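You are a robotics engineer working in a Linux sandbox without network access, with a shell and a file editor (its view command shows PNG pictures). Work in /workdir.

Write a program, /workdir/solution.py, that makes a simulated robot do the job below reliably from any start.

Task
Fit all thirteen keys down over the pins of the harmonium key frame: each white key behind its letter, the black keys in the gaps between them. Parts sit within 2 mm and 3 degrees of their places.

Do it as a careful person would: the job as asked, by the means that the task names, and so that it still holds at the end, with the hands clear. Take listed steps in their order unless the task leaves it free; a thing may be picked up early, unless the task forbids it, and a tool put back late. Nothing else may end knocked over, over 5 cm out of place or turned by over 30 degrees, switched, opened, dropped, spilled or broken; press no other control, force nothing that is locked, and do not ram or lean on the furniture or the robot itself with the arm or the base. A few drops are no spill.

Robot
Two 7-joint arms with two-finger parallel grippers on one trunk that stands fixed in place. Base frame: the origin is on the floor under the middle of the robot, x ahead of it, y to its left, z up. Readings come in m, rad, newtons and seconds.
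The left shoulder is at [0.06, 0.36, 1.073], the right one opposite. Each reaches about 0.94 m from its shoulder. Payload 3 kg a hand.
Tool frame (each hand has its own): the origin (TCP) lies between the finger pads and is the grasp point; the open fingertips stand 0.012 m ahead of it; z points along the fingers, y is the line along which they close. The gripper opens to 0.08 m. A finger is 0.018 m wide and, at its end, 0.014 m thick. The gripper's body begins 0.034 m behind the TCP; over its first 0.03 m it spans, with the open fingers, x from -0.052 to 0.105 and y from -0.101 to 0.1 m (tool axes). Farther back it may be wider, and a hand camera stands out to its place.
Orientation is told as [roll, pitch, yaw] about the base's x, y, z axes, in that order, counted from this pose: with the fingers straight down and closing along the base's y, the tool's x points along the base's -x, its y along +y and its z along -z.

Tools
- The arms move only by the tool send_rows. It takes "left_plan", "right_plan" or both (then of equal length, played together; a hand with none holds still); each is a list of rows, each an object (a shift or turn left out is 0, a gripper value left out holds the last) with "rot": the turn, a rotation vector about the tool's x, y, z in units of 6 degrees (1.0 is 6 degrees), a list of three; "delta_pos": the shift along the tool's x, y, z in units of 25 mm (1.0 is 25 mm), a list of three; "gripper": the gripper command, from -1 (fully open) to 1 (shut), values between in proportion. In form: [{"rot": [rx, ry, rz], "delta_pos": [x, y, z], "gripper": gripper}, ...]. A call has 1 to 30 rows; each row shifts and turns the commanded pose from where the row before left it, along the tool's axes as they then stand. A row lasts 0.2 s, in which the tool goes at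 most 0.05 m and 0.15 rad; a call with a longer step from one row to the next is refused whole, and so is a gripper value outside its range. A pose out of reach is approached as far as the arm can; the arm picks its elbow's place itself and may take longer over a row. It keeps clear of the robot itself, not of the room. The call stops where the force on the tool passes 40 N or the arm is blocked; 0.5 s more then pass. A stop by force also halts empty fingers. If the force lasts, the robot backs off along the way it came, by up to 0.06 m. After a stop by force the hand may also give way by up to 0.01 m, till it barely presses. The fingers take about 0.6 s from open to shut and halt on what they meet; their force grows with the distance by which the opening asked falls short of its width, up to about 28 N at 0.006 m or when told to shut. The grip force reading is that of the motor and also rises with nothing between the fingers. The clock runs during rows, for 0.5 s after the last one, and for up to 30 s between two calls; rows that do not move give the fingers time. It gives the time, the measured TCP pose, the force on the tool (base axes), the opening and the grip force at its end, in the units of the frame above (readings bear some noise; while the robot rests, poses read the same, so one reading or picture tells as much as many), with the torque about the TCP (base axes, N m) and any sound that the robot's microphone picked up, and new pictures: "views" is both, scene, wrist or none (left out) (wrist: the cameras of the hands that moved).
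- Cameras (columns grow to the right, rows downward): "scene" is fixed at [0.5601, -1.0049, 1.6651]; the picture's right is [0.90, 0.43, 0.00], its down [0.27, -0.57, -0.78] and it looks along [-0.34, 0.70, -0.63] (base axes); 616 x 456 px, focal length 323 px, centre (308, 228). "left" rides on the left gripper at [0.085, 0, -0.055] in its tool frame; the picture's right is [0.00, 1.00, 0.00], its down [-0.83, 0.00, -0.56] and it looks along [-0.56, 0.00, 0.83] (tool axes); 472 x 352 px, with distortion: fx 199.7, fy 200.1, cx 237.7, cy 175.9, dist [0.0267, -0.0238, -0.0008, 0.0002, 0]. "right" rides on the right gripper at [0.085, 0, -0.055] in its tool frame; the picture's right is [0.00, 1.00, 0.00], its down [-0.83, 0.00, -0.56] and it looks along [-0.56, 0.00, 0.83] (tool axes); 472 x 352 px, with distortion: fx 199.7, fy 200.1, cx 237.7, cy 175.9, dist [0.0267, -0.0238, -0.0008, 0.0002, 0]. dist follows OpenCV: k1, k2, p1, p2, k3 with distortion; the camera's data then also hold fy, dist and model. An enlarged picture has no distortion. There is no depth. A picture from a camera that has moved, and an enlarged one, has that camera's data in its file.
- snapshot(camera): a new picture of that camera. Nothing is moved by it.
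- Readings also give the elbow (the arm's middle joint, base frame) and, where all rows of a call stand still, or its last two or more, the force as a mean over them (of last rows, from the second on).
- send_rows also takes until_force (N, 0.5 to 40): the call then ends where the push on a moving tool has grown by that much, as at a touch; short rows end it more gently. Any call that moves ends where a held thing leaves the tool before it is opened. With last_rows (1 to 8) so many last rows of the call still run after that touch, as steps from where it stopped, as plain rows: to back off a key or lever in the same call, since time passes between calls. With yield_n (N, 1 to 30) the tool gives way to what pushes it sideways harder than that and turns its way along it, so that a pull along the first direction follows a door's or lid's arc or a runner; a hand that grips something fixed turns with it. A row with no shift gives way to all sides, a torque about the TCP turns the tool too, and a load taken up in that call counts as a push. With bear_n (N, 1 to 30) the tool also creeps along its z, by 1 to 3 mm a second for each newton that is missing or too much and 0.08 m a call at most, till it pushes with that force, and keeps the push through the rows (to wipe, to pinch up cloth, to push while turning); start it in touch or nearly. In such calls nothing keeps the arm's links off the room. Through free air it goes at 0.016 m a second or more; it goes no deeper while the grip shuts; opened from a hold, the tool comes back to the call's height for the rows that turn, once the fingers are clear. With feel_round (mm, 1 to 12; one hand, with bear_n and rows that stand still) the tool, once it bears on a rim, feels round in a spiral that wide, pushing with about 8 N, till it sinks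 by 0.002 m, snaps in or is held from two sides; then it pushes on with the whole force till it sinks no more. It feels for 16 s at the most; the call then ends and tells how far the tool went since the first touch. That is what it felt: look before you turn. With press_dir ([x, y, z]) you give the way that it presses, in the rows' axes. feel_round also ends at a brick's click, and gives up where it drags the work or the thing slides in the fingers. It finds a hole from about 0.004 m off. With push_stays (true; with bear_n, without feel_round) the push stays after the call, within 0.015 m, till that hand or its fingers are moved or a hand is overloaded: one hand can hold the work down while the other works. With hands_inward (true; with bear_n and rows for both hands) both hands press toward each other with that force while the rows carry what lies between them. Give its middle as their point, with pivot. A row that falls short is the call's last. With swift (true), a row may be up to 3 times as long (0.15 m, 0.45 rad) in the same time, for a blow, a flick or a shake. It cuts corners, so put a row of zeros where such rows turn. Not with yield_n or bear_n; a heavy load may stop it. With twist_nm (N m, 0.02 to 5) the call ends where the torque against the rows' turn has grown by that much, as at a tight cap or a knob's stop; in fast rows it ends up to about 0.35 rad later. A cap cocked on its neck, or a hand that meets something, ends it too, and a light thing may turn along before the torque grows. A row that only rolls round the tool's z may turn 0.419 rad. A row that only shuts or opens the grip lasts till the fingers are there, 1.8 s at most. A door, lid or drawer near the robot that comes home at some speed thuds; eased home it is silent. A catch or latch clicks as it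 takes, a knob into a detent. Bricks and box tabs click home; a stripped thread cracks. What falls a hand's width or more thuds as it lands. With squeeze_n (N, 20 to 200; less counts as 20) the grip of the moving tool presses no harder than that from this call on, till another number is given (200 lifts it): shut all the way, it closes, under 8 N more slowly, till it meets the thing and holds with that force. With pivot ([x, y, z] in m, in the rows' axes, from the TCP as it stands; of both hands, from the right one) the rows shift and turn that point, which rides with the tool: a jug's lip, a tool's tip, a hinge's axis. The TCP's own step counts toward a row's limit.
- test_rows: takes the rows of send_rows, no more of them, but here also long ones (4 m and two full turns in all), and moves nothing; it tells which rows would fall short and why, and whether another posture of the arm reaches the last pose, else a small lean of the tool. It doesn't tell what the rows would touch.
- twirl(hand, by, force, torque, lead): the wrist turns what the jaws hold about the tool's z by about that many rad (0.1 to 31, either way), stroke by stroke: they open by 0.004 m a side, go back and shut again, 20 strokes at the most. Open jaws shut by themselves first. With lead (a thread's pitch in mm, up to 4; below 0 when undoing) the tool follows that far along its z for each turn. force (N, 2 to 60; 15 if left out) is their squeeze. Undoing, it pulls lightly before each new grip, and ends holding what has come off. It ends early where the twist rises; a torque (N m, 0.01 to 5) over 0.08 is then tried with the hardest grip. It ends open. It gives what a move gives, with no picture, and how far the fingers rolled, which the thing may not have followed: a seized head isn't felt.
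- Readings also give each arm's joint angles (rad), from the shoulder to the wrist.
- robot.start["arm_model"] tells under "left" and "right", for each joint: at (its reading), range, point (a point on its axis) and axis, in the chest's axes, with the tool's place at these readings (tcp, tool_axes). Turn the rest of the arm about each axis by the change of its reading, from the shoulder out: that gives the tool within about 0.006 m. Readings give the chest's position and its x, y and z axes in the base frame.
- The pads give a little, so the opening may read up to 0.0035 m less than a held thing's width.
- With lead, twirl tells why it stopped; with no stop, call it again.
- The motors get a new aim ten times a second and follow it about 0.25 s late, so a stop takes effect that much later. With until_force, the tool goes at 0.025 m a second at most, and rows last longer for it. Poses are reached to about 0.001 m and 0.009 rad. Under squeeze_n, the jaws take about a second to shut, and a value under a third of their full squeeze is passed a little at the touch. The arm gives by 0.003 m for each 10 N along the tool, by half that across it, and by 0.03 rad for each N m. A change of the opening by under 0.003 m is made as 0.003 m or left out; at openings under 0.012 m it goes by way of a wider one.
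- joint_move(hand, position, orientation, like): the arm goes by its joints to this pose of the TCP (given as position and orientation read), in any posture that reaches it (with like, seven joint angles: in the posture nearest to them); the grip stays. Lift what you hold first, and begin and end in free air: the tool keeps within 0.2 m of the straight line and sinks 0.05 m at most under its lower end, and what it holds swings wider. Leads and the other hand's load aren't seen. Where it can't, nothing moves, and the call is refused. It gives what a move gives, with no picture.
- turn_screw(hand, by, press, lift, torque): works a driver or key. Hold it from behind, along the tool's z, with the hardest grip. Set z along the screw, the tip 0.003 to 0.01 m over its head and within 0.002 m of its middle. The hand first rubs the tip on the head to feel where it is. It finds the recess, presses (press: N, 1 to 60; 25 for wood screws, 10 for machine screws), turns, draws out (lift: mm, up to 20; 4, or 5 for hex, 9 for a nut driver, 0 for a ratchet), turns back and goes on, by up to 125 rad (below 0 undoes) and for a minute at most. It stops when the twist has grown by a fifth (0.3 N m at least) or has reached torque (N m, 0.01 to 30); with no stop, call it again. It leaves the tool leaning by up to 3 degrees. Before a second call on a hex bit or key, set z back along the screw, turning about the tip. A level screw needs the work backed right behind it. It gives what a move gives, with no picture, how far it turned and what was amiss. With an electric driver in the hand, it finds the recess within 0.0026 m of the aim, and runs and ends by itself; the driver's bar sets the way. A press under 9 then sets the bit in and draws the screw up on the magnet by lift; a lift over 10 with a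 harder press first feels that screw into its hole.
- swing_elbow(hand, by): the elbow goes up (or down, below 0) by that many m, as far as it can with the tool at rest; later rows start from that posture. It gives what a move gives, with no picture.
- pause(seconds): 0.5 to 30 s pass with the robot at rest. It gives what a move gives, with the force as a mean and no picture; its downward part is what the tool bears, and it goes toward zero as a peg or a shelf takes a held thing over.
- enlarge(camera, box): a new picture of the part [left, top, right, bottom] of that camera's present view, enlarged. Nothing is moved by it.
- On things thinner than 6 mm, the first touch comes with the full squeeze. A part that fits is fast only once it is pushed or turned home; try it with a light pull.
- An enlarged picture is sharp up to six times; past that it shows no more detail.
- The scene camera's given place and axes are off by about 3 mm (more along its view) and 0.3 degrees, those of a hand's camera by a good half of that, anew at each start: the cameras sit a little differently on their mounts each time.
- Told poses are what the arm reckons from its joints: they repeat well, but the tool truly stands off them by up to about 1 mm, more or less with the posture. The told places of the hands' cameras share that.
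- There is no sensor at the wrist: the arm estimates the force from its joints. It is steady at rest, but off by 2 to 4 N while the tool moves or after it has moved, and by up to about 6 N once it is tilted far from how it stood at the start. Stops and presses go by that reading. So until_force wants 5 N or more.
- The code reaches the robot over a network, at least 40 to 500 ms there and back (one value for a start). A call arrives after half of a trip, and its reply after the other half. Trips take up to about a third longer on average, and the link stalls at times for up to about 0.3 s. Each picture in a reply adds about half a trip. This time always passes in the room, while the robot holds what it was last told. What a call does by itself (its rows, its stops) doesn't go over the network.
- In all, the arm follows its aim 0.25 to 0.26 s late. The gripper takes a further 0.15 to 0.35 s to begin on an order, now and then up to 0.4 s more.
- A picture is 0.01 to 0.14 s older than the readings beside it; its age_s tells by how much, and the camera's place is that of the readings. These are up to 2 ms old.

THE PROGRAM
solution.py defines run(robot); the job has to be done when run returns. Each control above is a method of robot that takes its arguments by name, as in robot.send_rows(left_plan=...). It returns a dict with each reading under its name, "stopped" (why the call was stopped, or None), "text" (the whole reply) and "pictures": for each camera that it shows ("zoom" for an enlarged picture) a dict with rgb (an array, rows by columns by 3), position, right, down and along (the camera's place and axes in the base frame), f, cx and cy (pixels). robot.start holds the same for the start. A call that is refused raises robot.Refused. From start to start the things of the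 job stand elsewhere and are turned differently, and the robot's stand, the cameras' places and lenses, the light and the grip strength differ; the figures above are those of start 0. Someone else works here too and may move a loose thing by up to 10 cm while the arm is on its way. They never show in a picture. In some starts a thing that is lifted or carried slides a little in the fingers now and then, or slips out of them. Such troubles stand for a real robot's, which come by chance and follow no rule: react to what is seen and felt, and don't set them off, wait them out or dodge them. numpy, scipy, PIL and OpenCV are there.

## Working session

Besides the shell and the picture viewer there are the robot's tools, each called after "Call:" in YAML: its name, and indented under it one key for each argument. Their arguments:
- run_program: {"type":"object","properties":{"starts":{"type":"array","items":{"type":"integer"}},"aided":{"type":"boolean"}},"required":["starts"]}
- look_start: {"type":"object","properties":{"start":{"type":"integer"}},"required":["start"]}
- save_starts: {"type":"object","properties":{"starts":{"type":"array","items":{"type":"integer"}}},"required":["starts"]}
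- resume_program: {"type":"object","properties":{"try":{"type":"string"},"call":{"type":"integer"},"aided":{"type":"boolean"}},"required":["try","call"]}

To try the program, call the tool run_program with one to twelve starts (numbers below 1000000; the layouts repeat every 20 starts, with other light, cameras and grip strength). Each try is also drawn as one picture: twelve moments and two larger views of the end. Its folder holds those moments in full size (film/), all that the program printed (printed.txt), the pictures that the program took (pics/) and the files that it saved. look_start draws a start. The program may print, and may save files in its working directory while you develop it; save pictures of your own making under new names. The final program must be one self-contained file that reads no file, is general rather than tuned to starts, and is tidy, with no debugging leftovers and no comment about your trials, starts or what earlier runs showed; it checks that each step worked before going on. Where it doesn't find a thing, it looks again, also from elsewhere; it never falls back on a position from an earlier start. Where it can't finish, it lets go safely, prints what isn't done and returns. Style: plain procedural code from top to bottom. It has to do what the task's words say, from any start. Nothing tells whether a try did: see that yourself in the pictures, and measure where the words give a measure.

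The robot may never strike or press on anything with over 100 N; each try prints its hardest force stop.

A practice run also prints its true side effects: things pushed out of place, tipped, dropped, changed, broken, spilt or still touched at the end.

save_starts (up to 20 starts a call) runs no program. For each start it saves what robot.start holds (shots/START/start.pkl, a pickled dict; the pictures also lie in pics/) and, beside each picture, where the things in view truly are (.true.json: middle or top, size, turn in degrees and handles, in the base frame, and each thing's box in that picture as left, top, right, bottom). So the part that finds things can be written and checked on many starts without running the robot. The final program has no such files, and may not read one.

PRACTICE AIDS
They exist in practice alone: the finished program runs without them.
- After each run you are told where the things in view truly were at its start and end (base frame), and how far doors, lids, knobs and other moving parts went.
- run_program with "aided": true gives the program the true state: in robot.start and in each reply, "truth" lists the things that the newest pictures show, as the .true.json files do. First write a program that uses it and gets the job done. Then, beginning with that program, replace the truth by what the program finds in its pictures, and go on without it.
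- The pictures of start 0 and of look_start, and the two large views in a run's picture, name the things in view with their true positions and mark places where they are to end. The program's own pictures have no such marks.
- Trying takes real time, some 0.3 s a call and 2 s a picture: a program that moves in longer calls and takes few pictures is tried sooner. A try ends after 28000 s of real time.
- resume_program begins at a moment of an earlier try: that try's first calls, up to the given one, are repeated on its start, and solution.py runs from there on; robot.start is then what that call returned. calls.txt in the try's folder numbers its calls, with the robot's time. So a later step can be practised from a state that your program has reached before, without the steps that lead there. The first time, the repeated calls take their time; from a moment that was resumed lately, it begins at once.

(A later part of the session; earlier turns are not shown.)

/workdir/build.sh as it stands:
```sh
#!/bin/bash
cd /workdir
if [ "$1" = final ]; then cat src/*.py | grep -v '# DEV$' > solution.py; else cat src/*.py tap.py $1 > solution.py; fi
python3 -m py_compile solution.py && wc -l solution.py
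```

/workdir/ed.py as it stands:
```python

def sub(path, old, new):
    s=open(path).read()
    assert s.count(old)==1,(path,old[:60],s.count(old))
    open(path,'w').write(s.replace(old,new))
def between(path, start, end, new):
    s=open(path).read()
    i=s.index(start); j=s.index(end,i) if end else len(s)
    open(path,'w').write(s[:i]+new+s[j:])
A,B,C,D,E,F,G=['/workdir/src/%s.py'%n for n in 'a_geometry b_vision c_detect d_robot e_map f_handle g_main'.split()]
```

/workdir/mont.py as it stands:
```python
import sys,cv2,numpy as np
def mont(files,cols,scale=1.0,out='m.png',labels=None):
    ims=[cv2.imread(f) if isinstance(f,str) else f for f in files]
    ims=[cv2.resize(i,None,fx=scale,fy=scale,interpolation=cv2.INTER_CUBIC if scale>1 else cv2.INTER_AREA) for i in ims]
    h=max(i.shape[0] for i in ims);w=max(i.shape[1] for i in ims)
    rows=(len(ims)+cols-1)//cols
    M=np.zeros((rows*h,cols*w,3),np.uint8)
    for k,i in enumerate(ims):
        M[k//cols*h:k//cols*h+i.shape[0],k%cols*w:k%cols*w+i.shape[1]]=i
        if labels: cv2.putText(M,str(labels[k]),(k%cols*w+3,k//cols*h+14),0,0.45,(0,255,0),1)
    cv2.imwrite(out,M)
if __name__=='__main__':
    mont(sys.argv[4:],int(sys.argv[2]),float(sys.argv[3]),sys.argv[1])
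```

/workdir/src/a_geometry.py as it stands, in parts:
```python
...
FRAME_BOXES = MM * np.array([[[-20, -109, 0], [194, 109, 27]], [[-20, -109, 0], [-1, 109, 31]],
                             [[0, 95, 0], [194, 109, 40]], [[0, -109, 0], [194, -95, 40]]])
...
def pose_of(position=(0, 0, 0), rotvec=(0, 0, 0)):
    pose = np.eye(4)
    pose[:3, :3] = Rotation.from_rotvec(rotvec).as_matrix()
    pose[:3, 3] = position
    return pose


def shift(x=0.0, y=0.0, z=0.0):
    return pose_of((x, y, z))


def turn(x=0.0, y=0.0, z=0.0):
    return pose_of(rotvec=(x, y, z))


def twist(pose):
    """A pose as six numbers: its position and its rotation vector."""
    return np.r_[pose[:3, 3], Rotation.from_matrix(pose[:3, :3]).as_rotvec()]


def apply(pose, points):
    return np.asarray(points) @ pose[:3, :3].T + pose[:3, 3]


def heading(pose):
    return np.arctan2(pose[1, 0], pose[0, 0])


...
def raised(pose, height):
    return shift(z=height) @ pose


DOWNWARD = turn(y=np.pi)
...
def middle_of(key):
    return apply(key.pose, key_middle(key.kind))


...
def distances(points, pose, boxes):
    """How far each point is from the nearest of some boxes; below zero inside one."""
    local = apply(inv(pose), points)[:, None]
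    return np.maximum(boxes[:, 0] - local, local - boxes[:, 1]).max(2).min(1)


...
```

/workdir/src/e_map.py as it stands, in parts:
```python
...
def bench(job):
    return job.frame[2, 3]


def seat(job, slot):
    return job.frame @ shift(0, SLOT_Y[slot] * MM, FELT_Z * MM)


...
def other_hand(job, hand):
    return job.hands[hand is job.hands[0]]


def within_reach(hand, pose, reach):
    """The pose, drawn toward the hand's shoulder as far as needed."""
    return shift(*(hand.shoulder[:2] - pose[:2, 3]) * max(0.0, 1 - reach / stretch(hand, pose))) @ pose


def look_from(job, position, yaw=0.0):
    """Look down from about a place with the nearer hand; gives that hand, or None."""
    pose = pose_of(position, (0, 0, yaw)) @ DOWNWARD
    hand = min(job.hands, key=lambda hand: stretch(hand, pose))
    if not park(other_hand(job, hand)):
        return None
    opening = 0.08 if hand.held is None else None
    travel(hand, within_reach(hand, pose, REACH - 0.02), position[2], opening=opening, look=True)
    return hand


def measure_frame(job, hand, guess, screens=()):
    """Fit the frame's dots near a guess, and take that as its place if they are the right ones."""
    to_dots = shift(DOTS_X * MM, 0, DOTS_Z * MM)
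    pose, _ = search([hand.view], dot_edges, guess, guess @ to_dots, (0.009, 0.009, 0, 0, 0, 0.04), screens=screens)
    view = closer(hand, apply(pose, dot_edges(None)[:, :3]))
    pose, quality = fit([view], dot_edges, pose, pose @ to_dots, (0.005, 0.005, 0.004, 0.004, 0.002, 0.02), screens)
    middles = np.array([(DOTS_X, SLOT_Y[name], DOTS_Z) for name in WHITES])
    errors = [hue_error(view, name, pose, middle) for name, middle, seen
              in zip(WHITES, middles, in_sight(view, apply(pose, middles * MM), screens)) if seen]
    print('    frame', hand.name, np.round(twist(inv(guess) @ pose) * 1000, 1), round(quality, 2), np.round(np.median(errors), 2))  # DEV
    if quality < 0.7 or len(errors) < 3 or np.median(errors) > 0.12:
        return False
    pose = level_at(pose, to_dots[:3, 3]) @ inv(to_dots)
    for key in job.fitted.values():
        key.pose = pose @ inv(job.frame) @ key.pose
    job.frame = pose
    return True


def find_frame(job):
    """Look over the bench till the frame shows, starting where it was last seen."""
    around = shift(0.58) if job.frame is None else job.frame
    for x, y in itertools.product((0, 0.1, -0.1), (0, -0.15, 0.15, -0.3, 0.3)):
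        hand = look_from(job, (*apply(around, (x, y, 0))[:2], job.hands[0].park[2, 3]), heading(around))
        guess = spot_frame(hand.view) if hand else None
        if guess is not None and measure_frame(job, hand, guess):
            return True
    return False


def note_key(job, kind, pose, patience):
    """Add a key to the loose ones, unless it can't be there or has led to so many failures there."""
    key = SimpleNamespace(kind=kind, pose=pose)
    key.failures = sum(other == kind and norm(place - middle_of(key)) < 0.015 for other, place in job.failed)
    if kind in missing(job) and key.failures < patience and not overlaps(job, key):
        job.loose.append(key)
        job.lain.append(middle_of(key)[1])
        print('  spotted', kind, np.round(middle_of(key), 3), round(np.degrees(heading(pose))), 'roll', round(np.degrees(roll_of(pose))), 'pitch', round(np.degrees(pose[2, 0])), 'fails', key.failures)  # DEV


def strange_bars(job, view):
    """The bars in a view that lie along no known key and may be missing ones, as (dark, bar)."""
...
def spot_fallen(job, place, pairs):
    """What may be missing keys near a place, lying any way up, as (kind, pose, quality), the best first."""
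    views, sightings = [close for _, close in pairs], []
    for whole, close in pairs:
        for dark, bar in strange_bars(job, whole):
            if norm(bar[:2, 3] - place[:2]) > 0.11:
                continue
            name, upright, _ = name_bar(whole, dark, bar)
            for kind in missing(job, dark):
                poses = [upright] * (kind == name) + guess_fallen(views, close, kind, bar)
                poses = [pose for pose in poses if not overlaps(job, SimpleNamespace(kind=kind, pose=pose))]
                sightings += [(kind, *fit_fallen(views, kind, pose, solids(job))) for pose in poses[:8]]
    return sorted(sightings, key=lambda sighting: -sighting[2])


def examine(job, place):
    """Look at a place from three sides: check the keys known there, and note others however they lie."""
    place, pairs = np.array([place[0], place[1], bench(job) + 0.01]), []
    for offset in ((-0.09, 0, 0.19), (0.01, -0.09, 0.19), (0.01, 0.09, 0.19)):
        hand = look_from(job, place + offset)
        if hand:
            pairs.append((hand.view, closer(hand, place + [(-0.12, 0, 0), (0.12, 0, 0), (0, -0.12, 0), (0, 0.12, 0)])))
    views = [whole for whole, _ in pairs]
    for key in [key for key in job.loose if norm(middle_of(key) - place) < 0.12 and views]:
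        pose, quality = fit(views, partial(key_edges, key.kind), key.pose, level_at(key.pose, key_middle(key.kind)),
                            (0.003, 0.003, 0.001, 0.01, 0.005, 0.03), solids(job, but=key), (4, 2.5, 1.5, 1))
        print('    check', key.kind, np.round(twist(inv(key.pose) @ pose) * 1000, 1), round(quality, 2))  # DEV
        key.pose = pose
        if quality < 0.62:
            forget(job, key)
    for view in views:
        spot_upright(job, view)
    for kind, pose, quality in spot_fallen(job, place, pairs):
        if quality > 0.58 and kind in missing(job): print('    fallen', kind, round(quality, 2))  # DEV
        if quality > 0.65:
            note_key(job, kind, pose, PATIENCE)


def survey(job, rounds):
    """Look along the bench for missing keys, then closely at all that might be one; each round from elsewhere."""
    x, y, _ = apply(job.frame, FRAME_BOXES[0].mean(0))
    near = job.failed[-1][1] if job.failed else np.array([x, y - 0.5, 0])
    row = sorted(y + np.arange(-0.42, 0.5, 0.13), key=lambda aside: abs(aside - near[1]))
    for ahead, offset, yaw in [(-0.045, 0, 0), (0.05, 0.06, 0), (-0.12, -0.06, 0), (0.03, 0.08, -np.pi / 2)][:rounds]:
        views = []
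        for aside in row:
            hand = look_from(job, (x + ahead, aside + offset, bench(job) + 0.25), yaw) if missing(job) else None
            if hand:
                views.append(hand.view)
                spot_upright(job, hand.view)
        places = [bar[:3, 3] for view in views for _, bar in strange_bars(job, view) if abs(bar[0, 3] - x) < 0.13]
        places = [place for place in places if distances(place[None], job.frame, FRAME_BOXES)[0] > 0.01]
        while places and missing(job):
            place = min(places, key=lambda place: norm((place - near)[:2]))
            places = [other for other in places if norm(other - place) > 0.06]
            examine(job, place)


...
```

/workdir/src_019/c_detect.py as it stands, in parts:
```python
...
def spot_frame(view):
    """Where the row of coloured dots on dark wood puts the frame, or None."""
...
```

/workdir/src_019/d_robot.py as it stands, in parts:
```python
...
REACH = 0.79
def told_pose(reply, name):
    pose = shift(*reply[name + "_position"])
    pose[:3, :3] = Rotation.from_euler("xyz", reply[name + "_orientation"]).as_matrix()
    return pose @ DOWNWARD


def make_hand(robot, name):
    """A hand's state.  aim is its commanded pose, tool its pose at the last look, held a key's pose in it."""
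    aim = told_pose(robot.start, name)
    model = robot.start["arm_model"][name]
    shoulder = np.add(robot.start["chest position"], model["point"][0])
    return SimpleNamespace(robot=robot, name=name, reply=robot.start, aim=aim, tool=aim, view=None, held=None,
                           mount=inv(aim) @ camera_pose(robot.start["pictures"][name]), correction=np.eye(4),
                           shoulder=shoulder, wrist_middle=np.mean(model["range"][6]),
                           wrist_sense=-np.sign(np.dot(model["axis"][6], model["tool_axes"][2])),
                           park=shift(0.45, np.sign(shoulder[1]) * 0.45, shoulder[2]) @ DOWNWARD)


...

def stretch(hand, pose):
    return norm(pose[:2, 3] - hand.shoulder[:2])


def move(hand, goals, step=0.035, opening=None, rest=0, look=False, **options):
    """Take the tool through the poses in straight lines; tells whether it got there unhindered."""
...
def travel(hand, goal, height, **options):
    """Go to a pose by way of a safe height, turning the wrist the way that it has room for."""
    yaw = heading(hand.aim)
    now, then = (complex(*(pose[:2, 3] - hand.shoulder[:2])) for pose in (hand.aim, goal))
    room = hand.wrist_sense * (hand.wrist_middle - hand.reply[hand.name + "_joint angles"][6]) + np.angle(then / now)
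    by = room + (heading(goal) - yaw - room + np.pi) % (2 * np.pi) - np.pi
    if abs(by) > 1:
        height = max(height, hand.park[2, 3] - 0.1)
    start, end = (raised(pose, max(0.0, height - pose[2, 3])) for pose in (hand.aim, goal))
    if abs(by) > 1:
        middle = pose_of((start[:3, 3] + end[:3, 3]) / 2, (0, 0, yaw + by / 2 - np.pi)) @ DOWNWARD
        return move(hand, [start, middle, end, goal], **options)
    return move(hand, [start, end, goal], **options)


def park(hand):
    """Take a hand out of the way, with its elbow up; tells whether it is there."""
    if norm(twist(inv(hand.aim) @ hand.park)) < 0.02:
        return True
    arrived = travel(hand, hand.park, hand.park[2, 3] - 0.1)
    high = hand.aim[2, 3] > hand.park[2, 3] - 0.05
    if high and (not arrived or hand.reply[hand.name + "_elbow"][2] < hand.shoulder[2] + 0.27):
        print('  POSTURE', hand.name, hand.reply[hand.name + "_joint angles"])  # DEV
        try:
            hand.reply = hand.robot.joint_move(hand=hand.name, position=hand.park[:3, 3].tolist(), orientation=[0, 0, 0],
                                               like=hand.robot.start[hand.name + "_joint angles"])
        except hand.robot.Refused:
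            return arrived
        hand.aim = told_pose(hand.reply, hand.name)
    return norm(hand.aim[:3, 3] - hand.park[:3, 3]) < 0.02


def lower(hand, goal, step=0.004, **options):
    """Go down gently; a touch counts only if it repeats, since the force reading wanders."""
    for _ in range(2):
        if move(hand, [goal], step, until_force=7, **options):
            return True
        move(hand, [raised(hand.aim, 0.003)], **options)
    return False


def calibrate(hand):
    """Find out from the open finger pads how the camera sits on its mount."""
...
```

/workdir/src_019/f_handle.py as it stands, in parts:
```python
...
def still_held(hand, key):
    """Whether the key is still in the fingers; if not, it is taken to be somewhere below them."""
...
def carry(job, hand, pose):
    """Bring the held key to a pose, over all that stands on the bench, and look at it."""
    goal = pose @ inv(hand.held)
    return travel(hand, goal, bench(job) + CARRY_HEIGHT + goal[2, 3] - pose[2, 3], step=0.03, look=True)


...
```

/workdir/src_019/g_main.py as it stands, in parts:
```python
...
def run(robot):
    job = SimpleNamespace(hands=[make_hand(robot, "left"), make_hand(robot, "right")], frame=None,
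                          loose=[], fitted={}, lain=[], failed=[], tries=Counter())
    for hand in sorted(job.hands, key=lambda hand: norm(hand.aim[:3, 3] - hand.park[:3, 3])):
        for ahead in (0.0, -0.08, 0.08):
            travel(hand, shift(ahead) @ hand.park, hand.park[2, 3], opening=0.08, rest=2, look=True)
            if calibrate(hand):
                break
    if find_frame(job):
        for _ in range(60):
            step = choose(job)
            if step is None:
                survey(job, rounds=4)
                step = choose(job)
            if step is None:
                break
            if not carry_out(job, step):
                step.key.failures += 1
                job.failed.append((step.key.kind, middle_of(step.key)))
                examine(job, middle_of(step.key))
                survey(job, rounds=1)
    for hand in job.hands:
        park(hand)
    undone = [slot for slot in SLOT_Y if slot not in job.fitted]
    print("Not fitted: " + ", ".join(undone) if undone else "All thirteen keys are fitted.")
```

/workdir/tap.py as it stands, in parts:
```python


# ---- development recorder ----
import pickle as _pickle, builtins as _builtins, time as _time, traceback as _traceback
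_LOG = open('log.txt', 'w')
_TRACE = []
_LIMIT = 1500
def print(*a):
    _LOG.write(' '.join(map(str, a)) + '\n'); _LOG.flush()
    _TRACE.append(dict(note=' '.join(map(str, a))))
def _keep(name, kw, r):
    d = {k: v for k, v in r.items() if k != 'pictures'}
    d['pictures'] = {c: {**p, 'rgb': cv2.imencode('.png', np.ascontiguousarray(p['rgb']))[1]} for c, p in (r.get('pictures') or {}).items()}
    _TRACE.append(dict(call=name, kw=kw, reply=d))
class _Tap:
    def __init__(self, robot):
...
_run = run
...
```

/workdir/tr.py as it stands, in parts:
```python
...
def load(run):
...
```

```bash
cd /workdir && python3 - <<'E'
exec(open('ed.py').read())
between(E,'def look_from','def measure_frame','''def look_from(job, place, offset, yaw=0.0):
    """Look down from an offset to a place, with the hand that is nearer to it; gives that hand, or None."""
    hand = min(job.hands, key=lambda hand: stretch(hand, shift(*place)))
    if not park(other_hand(job, hand)):
        return None
    pose = within_reach(hand, pose_of(np.add(place, offset), (0, 0, yaw)) @ DOWNWARD, REACH - 0.02)
    travel(hand, pose, pose[2, 3], opening=0.08 if hand.held is None else None, look=True)
    return hand


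''')
between(E,'def find_frame','def note_key','''def find_frame(job):
    """Look over the bench till the frame shows, starting where it was last seen."""
    around = shift(0.58) if job.frame is None else job.frame
    for x, y in itertools.product((0, 0.1, -0.1), (0, -0.15, 0.15, -0.3, 0.3)):
        place = apply(around, (x, y, 0))
        hand = look_from(job, place, (0, 0, job.hands[0].park[2, 3] - place[2]), heading(around))
        guesses = [job.frame, spot_frame(hand.view)] if hand else []
        if any(guess is not None and measure_frame(job, hand, guess) for guess in guesses):
            return True
    return False


''')
sub(E,'''        hand = look_from(job, place + offset)
''','''        hand = look_from(job, place, offset)
''')
sub(E,'''look_from(job, (x + ahead, aside + offset, bench(job) + 0.25), yaw) if''','''look_from(job, (x + ahead, aside + offset, bench(job)), (0, 0, 0.25), yaw) if''')
sub(E,'''    views, sightings = [close for _, close in pairs], []
    for whole, close in pairs:
        for dark, bar in strange_bars(job, whole):
''','''    views, sightings = [close for _, close in pairs], []
    # A key that fell on the frame may not stand out from the fitted ones.
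    on_frame = distances(place[None], job.frame, FRAME_BOXES)[0] < 0
    along_frame = [(dark, pose_of(place + (0, 0, 0.02), (0, 0, heading(job.frame)))) for dark in (False, True)]
    for whole, close in pairs:
        for dark, bar in [*strange_bars(job, whole), *along_frame * int(on_frame)]:
''')
sub(G,'''                examine(job, middle_of(step.key))
                survey(job, rounds=1)
''','''                park(step.hand)
                if not find_frame(job):
                    break
                examine(job, middle_of(step.key))
                survey(job, rounds=1)
''')
E
N=400 python3 summ.py 019 | sed -n '/019_start0/,/019_start108/p' | sed -n '70,300p' | grep -v "fallen\|check" | cut -c1-125 | head -90
```

```text
  CAUGHT
      short left None [ 0.3 3. 5.9 -7.1 -2. -1. ] [0.6, -1.4, 0.4]
    held sharp [-0.4 0. -0.2 1.3 56.1 0.9] [0.68, 0.93] 0.0106
      short left None [ 0.2 -3.6 -6. 10. 7. 5.6] [-1.6, -5.8, 9.6]
    held [ 0.2 -0.1 -0.4 0. 11.6 -0. ] [0.54, 0.47] 0.0106
  CAUGHT
      short left None [ 0.6 2.9 6.2 -9.2 -0. -2. ] [1.7, -2.5, 0.1]
    held sharp [-0.3 0. -0.1 0.4 49.8 0.3] [0.72, 0.94] 0.0106
      short left None [-0.7 -2.9 -5.5 4.4 -6.2 -2.1] [-2.2, -7.0, 11.0]
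    held [ 0.5 -0.1 -1.2 0. 9. -0. ] [0.64, 0.48] 0.0106
  CAUGHT
      short left None [ 0.7 2.5 5.4 -7.2 0. -1. ] [1.7, -1.6, 0.6]
    held sharp [-0.3 -0. 0.1 0.5 54.9 -0.2] [0.72, 0.94] 0.0106
      short left None [-0. -3.7 -6.1 10.9 1.7 2.7] [-1.7, -8.4, 12.8]
    held [-0. -0.2 -0.4 0. 27.1 -0. ] [0.74, 0.32] 0.0106
  CAUGHT
      short left None [ 0.4 3.5 5.8 -8.2 -0. -1. ] [1.3, -1.8, 0.8]
    held sharp [ 0. 0. -0.1 0.9 51.4 0. ] [0.83, 0.89] 0.0106
      short left None [-0.2 -3.1 -5.1 8.4 3.1 0.4] [-0.9, -4.8, 10.2]
    held [-0.7 -0.3 0.4 0. 43.8 -0. ] [0.69, 0.87] 0.0106
  CAUGHT
      short left None [ 1. 2.9 4.8 -9. -2. -0. ] [1.5, -1.4, 0.9]
    held [-0.8 -0.2 0.5 -0. 44. -0. ] [0.88, 1.0] 0.0106
  spotted black [0.601 0.343 0.816] 0 roll 0 pitch 0 fails 1
  spotted F [ 0.611 -0.039 0.856] -6 roll -60 pitch 3 fails 0
  STEP F None right [0.6   0.113] q 3 t 1414.4
    confirm F [-0.5 -2.1 -0.7 2. -5.8 1.5] 0.67 46.9
  BAD GRIP 0.0241
  spotted F [ 0.611 -0.041 0.858] -7 roll -56 pitch 4 fails 1
  STEP F None right [0.6   0.113] q 3 t 1577.1
  BAD GRIP 0.0238
      short right None [-0.5 0.7 -4.2 -1.4 0.8 0.9] [0.3, 2.4, 0.7]
      short right None [ 0.8 -0.3 5.1 -0. -0. 0. ] [0.2, 2.2, 2.2]
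  spotted F [ 0.613 -0.037 0.846] -7 roll 94 pitch 4 fails 2
  STEP F None right [0.6   0.113] q 1 t 1736.8
    confirm F [-0.9 2.9 -0.1 0. -0.1 1.8] 0.53 43.1
  STEP black G# right None q 1 t 1895.6
      short right row 13 (right hand): F changed by as mu [ 0.1 0.6 -1.5 0. 1.8 -4.2] [-1.7, 3.0, 1.3]
      short left None [ 0.4 3. -21.1 -4.6 -5.1 -0.1] [-1.0, -0.3, 1.4]
  spotted black [ 0.601 -0.407 0.806] 0 roll 91 pitch 0 fails 1
  STEP black G# left None q 0 t 2042.6
      short left None [ 27.9 0.8 -15.6 1.8 4.2 -2.9] [-2.0, -2.0, 1.4]
  CAUGHT
      short left None [ 26.8 0.6 -13.5 -2.1 -4.6 -2.5] [0.0, -1.7, 1.2]
  CAUGHT
      short left None [ 25.1 1.1 -13. 0.1 4.6 -2. ] [-0.8, -2.3, 1.0]
  CAUGHT
      short left None [ 23.2 2.2 -11.7 4.6 -4.5 -1.6] [-0.9, -4.3, 1.6]
  CAUGHT
      short left None [ 21.9 0.7 -11.5 -1.4 5.7 -1.7] [-1.7, -2.3, 3.1]
  CAUGHT
      short left None [ 23.3 1.9 -11.9 3.6 -2.7 0.2] [-2.8, -3.0, 3.0]
  CAUGHT
  spotted black [0.6 0.343 0.816] 0 roll 0 pitch 0 fails 2
  POSTURE left [1.306, -1.415, -1.052, 2.409, -1.075, 1.789, 0.665]
  STEP black G# right None q 1 t 2177.7
      short right None [-0.7 -2.5 -5.6 2.4 0.7 1.5] [-3.9, -4.5, 15.3]
    held [-0.3 -0.1 0. 0. 55.4 0. ] [0.71, 0.95] 0.0106
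  CAUGHT
      short right None [ 1.4 2.1 5.5 -6. -1. -1. ] [-0.7, 2.6, 1.6]
    held sharp [-0.3 0. -0.3 1.5 56.3 2.6] [0.64, 0.92] 0.0106
      short right None [-0.5 -1.5 -6.1 8.8 1.9 -0.8] [-5.4, -5.5, 14.6]
    held [-0.3 -0.1 -0.2 0. 54.7 -0. ] [0.65, 0.87] 0.0106
  CAUGHT
      short right None [ 0.2 1.3 6. -3. -2. 0. ] [0.8, 3.6, -0.3]
    held sharp [-0.3 0. -0.4 1.4 53.9 1.1] [0.66, 0.87] 0.0106
      short right None [-1.5 -1.9 -6.2 5. -0.1 -1. ] [-3.9, -3.8, 14.3]
    held [-0.4 -0.1 0. 0. 56.3 -0. ] [0.58, 0.81] 0.0106
  CAUGHT
      short right None [ 1.2 1.6 6.2 -6.1 0. -1. ] [-0.9, 1.5, 0.6]
    held sharp [-0.4 0. -0.1 1.4 54.7 -0.2] [0.67, 0.9] 0.0106
      short right None [-0.9 -1.7 -6. 10. 2.6 2.5] [-6.0, -4.5, 14.8]
    held [-0.5 -0.2 0.5 0. 50.1 -0. ] [0.72, 0.9] 0.0106
  CAUGHT
      short right None [ 1.6 1.5 6.2 -7. -2. 0. ] [-0.3, 2.9, 0.1]
    held sharp [-0.4 -0. -0. 1.1 53.1 -1.7] [0.74, 0.93] 0.0106
      short right None [-1.9 -1.6 -6.6 4.2 0.7 1. ] [-3.9, -3.9, 14.6]
    held [-0.3 -0. -0.3 0. 50.4 -0. ] [0.9, 0.9] 0.0109
  CAUGHT
      short right None [ 1.8 1.4 6.5 -5.4 0. -2. ] [0.2, 3.3, 0.9]
    held sharp [-0.4 -0. -0.4 1.1 54. 1.2] [0.97, 0.97] 0.0109
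      short right row 8 (right hand): F changed by as muc [-1.3 0.1 -1.5 -1.3 1.6 -0.2] [1.1, 3.3, 2.5]
  spotted black [ 0.601 -0.413 0.816] 0 roll 0 pitch 1 fails 2
  STEP black G# right None q 0 t 2350.4
      short right None [ 0.5 0.7 -5.7 -1.2 1.1 -7.8] [-5.1, 0.3, 11.4]
    held [ -0.1 -0.1 0.4 0. -26.7 -0. ] [0.52, 0.56] 0.0109
  CAUGHT
      short right None [-0.4 -0.1 5.9 0. -2. 6. ] [-1.7, 3.0, -0.7]
    held sharp [ 0.1 -0. -0.8 -1.6 46.1 -2.8] [0.97, 0.93] 0.0109
      short right None [-0.9 -2.1 -4.4 6.2 -3.8 -1.9] [-3.3, -1.4, 10.8]
```

```bash
cd /workdir && python3 - <<'E'
from tr import *
T=load('019_start0')
i0=[i for i,e in enumerate(T) if 'STEP black G# left None q 0 t 2042' in e.get('note','')][-1]
last=None
for i in range(i0-75,i0+20):
    e=T[i]
    if 'note' in e:
        if e['note'].split()[0] in ('STEP','short','POSTURE','helper'): print(i,e['note'][:110])
    elif 'left_plan' in e['kw']:
        r=e['reply']; print(i,len(e['kw']['left_plan']),np.round(r['left_position'],2),np.round(r['left_orientation'],1),np.round(r['left_joint angles'],2),np.round(r['left_elbow'],2))
E
```

```text
974 14 [0.45 0.45 1.07] [0. 0. 0.] [ 0.65 -0.65 -0.79  2.5  -0.48  1.18  0.18] [-0.02  0.49  1.36]
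977 11 [0.55 0.32 1.05] [ 0.  0. -0.] [ 0.95 -0.19 -0.83  2.27 -0.17  1.01  0.22] [0.11 0.4  1.39]
978 10 [0.45 0.45 1.07] [ 0.  0. -0.] [ 0.66 -0.66 -0.8   2.5  -0.49  1.18  0.18] [-0.02  0.5   1.36]
981 10 [0.55 0.45 1.05] [ 0.  0. -0.] [ 0.93 -0.24 -1.06  2.25 -0.25  1.02  0.01] [0.1  0.43 1.39]
982 9 [0.45 0.45 1.07] [ 0. -0. -0.] [ 0.67 -0.66 -0.8   2.5  -0.5   1.18  0.18] [-0.02  0.5   1.36]
988 21 [0.73 0.02 1.  ] [ 0.  0. -0.] [ 0.84  0.8  -0.58  1.18  0.42  1.28  0.28] [0.28 0.19 1.24]
992 STEP black G# right None q 1 t 1895.6
993 20 [0.45 0.45 1.07] [ 0. -0. -0.] [ 0.69 -0.68 -0.82  2.5  -0.51  1.19  0.2 ] [-0.02  0.5   1.36]
999       short right stopped in row 13 (right hand): the force on the tool changed by as mu [ 0.1  0.6 -1.5  0.  
1008 30 [ 0.59 -0.17  1.02] [-1.6  0.4 -0. ] [ 2.75 -1.47 -1.64  1.82  0.64  0.19 -0.17] [0.38 0.4  1.1 ]
1009 14 [ 0.59 -0.21  0.96] [-1.9  1.6 -0.4] [ 2.86 -1.72 -1.64  1.72  0.15  0.14  1.26] [0.38 0.37 1.02]
1010       short left None [  0.4   3.  -21.1  -4.6  -5.1  -0.1] [-1.0, -0.3, 1.4]
1011     helper 0.0498 [-1.0, -0.3, 1.4] [2.855, -1.717, -1.637, 1.724, 0.15, 0.143, 1.26]
1012 5 [ 0.59 -0.21  0.96] [-2.6  1.6 -1. ] [ 2.86 -1.72 -1.64  1.72  0.15  0.14  1.26] [0.38 0.37 1.02]
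1013 30 [0.49 0.29 1.06] [-0.4 -0.  -0. ] [ 1.2  -0.76 -1.09  2.49 -0.3   0.98  0.38] [0.06 0.56 1.33]
1014 6 [0.45 0.45 1.07] [-0.  0. -0.] [ 0.83 -0.78 -0.93  2.49 -0.63  1.26  0.29] [-0.02  0.54  1.33]
1045 18 [0.55 0.06 1.05] [-0.  0. -0.] [ 1.4   0.18 -0.89  1.98  0.17  1.05  0.43] [0.14 0.26 1.37]
1046 10 [0.55 0.19 1.05] [ 0. -0. -0.] [ 1.39 -0.1  -1.03  2.18 -0.1   1.01  0.41] [0.13 0.36 1.39]
1047 10 [0.55 0.32 1.05] [-0.  0.  0.] [ 1.22 -0.28 -1.08  2.26 -0.28  1.03  0.31] [0.11 0.43 1.39]
1048 10 [0.55 0.45 1.05] [ 0. -0.  0.] [ 1.12 -0.35 -1.22  2.25 -0.39  1.05  0.12] [0.09 0.47 1.38]
1049 STEP black G# left None q 0 t 2042.6
1050 12 [0.58 0.34 0.9 ] [ 0. -0.  0.] [ 2.1  -0.41 -2.08  2.3  -0.56  0.71  0.43] [0.2  0.46 1.35]
1053 3 [0.58 0.34 0.89] [ 0. -0.  0.] [ 2.12 -0.42 -2.1   2.3  -0.58  0.7   0.44] [0.21 0.47 1.34]
1054 13 [0.58 0.34 0.84] [ 0. -0. -0.] [ 2.26 -0.54 -2.27  2.27 -0.74  0.63  0.53] [0.24 0.48 1.32]
1055 5 [0.58 0.34 0.84] [ 0. -0. -0.] [ 2.26 -0.54 -2.27  2.27 -0.74  0.63  0.53] [0.24 0.48 1.32]
1057 6 [0.58 0.34 0.91] [ 0. -0. -0.] [ 2.08 -0.38 -2.05  2.29 -0.51  0.74  0.39] [0.2  0.46 1.35]
1059 20 [ 0.58 -0.07  0.91] [-0.  0. -0.] [ 2.86 -1.4  -1.62  1.6  -1.4   1.51  1.28] [0.38 0.37 1.12]
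1065 6 [ 0.59 -0.07  0.91] [-0.  0. -0.] [ 2.86 -1.43 -1.6   1.59 -1.43  1.54  1.28] [0.38 0.37 1.11]
1066       short left None [ 27.9   0.8 -15.6   1.8   4.2  -2.9] [-2.0, -2.0, 1.4]
```

```bash
cd /workdir && cat > t22.py <<'E'
import glob,pickle,sys,numpy as np
for d in sorted(sum((glob.glob('runs/%s_*'%a) for a in sys.argv[1:]),[])):
    T=pickle.load(open(d+'/trace.pkl','rb')); s=d[5:]
    for h in ('left','right'):
        R=[e['reply'] for e in T if h+'_joint angles' in e.get('reply',{})]
        J=np.array([r[h+'_joint angles'] for r in R]); E=np.array([r[h+'_elbow'] for r in R])
        P=np.array([r[h+'_joint angles'] for r in R if abs(r[h+'_position'][0]-.45)<.01 and abs(abs(r[h+'_position'][1])-.45)<.01])
        rng=np.array(T[0]['reply']['arm_model'][h]['range']); m=np.minimum(J-rng[:,0],rng[:,1]-J).min(0)
        s+=' | %s j1 %.1f..%.1f el %.2f mar %s park %s..%s'%(h[0],J[:,0].min(),J[:,0].max(),E[:,2].min(),'j%d=%.2f'%(m.argmin()+1,m.min()),np.round(P[0,:3],1),np.round(P[-1,:3],1))
    print(s, sum('POSTURE' in e.get('note','') for e in T))
E
python3 t22.py 011 014 016 018
```

```text
011_start102 | l j1 0.0..0.5 el 1.21 mar j4=0.51 park [ 0.1 -0.5 -0.3]..[ 0.  -0.5 -0.2] | r j1 -0.2..0.4 el 1.27 mar j4=0.44 park [-0.1 -0.5 -0.1]..[ 0.1 -0.5 -0.3] 0
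011_start103 | l j1 -0.2..0.8 el 1.05 mar j2=0.32 park [-0.  -0.5 -0.2]..[ 0.1 -0.5 -0.3] | r j1 -0.1..0.7 el 1.17 mar j4=0.51 park [-0.1 -0.5 -0.1]..[ 0.  -0.5 -0.2] 0
011_start104 | l j1 -0.1..1.0 el 1.20 mar j4=0.50 park [-0.  -0.5 -0.2]..[ 0.7 -0.7 -0.8] | r j1 -0.1..0.9 el 1.22 mar j4=0.51 park [-0.1 -0.5 -0.1]..[ 0.5 -0.6 -0.7] 0
011_start108 | l j1 -2.9..0.4 el 1.10 mar j1=-0.01 park [ 0.  -0.5 -0.2]..[-1.2 -0.7  0.9] | r j1 -1.0..2.0 el 1.05 mar j2=-0.02 park [-0.1 -0.5 -0.1]..[ 1.5  1.2 -2.1] 0
011_start109 | l j1 0.2..0.9 el 1.22 mar j4=0.51 park [ 0.2 -0.5 -0.4]..[ 0.5 -0.6 -0.7] | r j1 -0.1..0.7 el 1.23 mar j4=0.51 park [-0.1 -0.5 -0.1]..[ 0.3 -0.5 -0.5] 0
011_start17 | l j1 0.1..1.1 el 1.21 mar j4=0.51 park [ 0.2 -0.5 -0.4]..[ 0.7 -0.7 -0.8] | r j1 -0.1..1.0 el 1.28 mar j4=0.50 park [-0.1 -0.5 -0.2]..[ 0.6 -0.6 -0.7] 0
014_start102 | l j1 -0.2..1.0 el 1.16 mar j7=0.39 park [ 0.1 -0.5 -0.3]..[-0.  -0.5 -0.2] | r j1 -0.2..0.6 el 1.13 mar j4=0.44 park [-0.1 -0.5 -0.1]..[-0.1 -0.5 -0.1] 1
014_start103 | l j1 -0.2..0.6 el 1.20 mar j4=0.51 park [-0.  -0.5 -0.2]..[ 0.2 -0.5 -0.4] | r j1 -0.1..0.7 el 1.15 mar j4=0.51 park [-0.1 -0.5 -0.1]..[ 0.3 -0.5 -0.5] 0
014_start107 | l j1 -0.2..0.9 el 1.23 mar j4=0.51 park [ 0.  -0.5 -0.2]..[ 0.5 -0.6 -0.7] | r j1 -0.2..1.0 el 1.25 mar j7=0.03 park [-0.2 -0.5 -0.1]..[ 0.7 -0.7 -0.8] 0
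014_start108 | l j1 -0.9..0.4 el 1.16 mar j4=0.32 park [ 0.  -0.5 -0.2]..[-0.  -0.5 -0.2] | r j1 -2.4..0.3 el 1.23 mar j3=0.35 park [-0.1 -0.5 -0.1]..[-2.4  0.7  2.3] 1
014_start116 | l j1 -0.1..0.6 el 1.24 mar j4=0.51 park [ 0.1 -0.5 -0.3]..[-0.1 -0.5 -0.1] | r j1 -0.1..0.7 el 1.25 mar j4=0.50 park [-0.1 -0.5 -0.1]..[ 0.2 -0.5 -0.4] 0
014_start119 | l j1 0.2..0.8 el 1.16 mar j4=0.51 park [ 0.2 -0.5 -0.4]..[ 0.4 -0.6 -0.6] | r j1 -0.3..0.6 el 1.18 mar j4=0.51 park [-0.2 -0.5  0. ]..[ 0.2 -0.5 -0.4] 0
016_start0 | l j1 -2.5..0.8 el 1.22 mar j3=0.40 park [ 0.2 -0.5 -0.4]..[-0.  -0.5 -0.2] | r j1 -2.9..2.9 el 1.15 mar j1=0.00 park [-0.  -0.5 -0.2]..[ 0.3 -0.5 -0.5] 14
016_start21 | l j1 -0.6..0.4 el 1.22 mar j4=0.51 park [-0.4 -0.5  0.2]..[-0.2 -0.5 -0. ] | r j1 -0.1..0.7 el 1.23 mar j4=0.51 park [-0.1 -0.5 -0.1]..[ 0.3 -0.5 -0.5] 0
016_start44 | l j1 -0.3..0.7 el 1.22 mar j4=0.51 park [-0.  -0.5 -0.2]..[ 0.3 -0.5 -0.4] | r j1 -0.1..0.8 el 1.21 mar j4=0.50 park [-0.1 -0.5 -0.1]..[ 0.5 -0.6 -0.6] 0
018_start102 | l j1 -0.1..2.6 el 1.14 mar j7=0.14 park [ 0.1 -0.5 -0.3]..[-0.  -0.5 -0.2] | r j1 -0.4..0.6 el 1.13 mar j4=0.44 park [-0.1 -0.5 -0.1]..[-0.4 -0.5  0.1] 1
018_start103 | l j1 -0.3..0.6 el 1.21 mar j4=0.51 park [-0.  -0.5 -0.2]..[ 0.2 -0.5 -0.4] | r j1 -0.1..0.7 el 1.15 mar j4=0.51 park [-0.1 -0.5 -0.1]..[ 0.3 -0.5 -0.5] 0
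018_start105 | l j1 0.0..0.7 el 1.14 mar j4=0.51 park [ 0.1 -0.5 -0.3]..[ 0.3 -0.5 -0.5] | r j1 -0.3..0.7 el 1.13 mar j4=0.50 park [-0.1 -0.5 -0.1]..[ 0.3 -0.5 -0.5] 0
018_start108 | l j1 -2.3..0.5 el 1.16 mar j4=0.51 park [ 0.  -0.5 -0.2]..[-0.3 -0.5  0.1] | r j1 -1.3..0.5 el 1.22 mar j4=0.50 park [-0.1 -0.5 -0.1]..[-0.4 -0.5  0.2] 2
018_start116 | l j1 -0.0..0.7 el 1.24 mar j4=0.50 park [ 0.1 -0.5 -0.3]..[ 0.3 -0.5 -0.5] | r j1 -0.2..1.2 el 1.22 mar j5=0.48 park [-0.1 -0.5 -0.1]..[-0.2 -0.5 -0. ] 1
018_start119 | l j1 0.1..2.9 el 1.05 mar j1=0.01 park [ 0.2 -0.5 -0.4]..[ 0.3 -0.5 -0.5] | r j1 -0.3..0.8 el 1.18 mar j4=0.50 park [-0.2 -0.5  0. ]..[ 0.3 -0.5 -0.5] 1
```

```bash
cd /workdir && python3 - <<'E'
exec(open('ed.py').read())
between(D,'def park','def lower','''def park(hand):
    """Take a hand out of the way and undo any drift in its arm's posture; tells whether it is there."""
    arrived = norm(twist(inv(hand.aim) @ hand.park)) < 0.02 or travel(hand, hand.park, hand.park[2, 3] - 0.1)
    high = hand.aim[2, 3] > hand.park[2, 3] - 0.05
    if high and (not arrived or np.abs(joints(hand) - hand.posture).max() > 0.4):
        print('  posture', hand.name, joints(hand), hand.posture)  # DEV
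        try:
            hand.reply = hand.robot.joint_move(hand=hand.name, position=hand.park[:3, 3].tolist(),
                                               orientation=[0, 0, 0], like=hand.posture.tolist())
        except hand.robot.Refused:
            return arrived
        hand.aim = told_pose(hand.reply, hand.name)
    return norm(hand.aim[:3, 3] - hand.park[:3, 3]) < 0.02


''')
sub(D,'''def stretch(hand, pose):''','''def joints(hand):
    return np.array(hand.reply[hand.name + "_joint angles"])


def stretch(hand, pose):''')
sub(D,'''(hand.wrist_middle - hand.reply[hand.name + "_joint angles"][6])''','''(hand.wrist_middle - joints(hand)[6])''')
sub(D,'''                           shoulder=shoulder, wrist_middle''','''                           shoulder=shoulder, posture=None, wrist_middle''')
sub(G,'''            if calibrate(hand):
                break
''','''            if calibrate(hand):
                break
        hand.posture = joints(hand)
''')
E
cat > x7.py <<'E'
_line_up=line_up; _n=[0,0]; _rng=[None]
def line_up(job, hand, key, slot):
    if _rng[0] is None: _rng[0]=np.random.default_rng(int(job.frame[0,3]*1e6))
    rng=_rng[0]; _n[0]+=1
    if _n[0] in (2,12):
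        print('FORCED FRAME'); d=pose_of((rng.uniform(-.03,.0),rng.uniform(-.08,.08),0)); new=d@job.frame@turn(z=rng.uniform(-.1,.1))
        for k in job.fitted.values(): k.pose=new@inv(job.frame)@k.pose
        job.frame=new
    if _n[0] in (5,13):
        carry(job,hand,seat(job,slot)@shift(rng.uniform(-.02,.01),rng.uniform(-.03,.03),.048)@turn(z=rng.uniform(-.1,.1)))
        a=hand.aim; move(hand,[a],opening=0.04,rest=4); move(hand,[raised(a,.03)]); move(hand,[hand.aim],opening=0.0,rest=4)
        print('FORCED DROP'); still_held(hand,key); return False
    return _line_up(job,hand,key,slot)
_LIMIT=1100
E
./build.sh
```

```text
1404 solution.py
```

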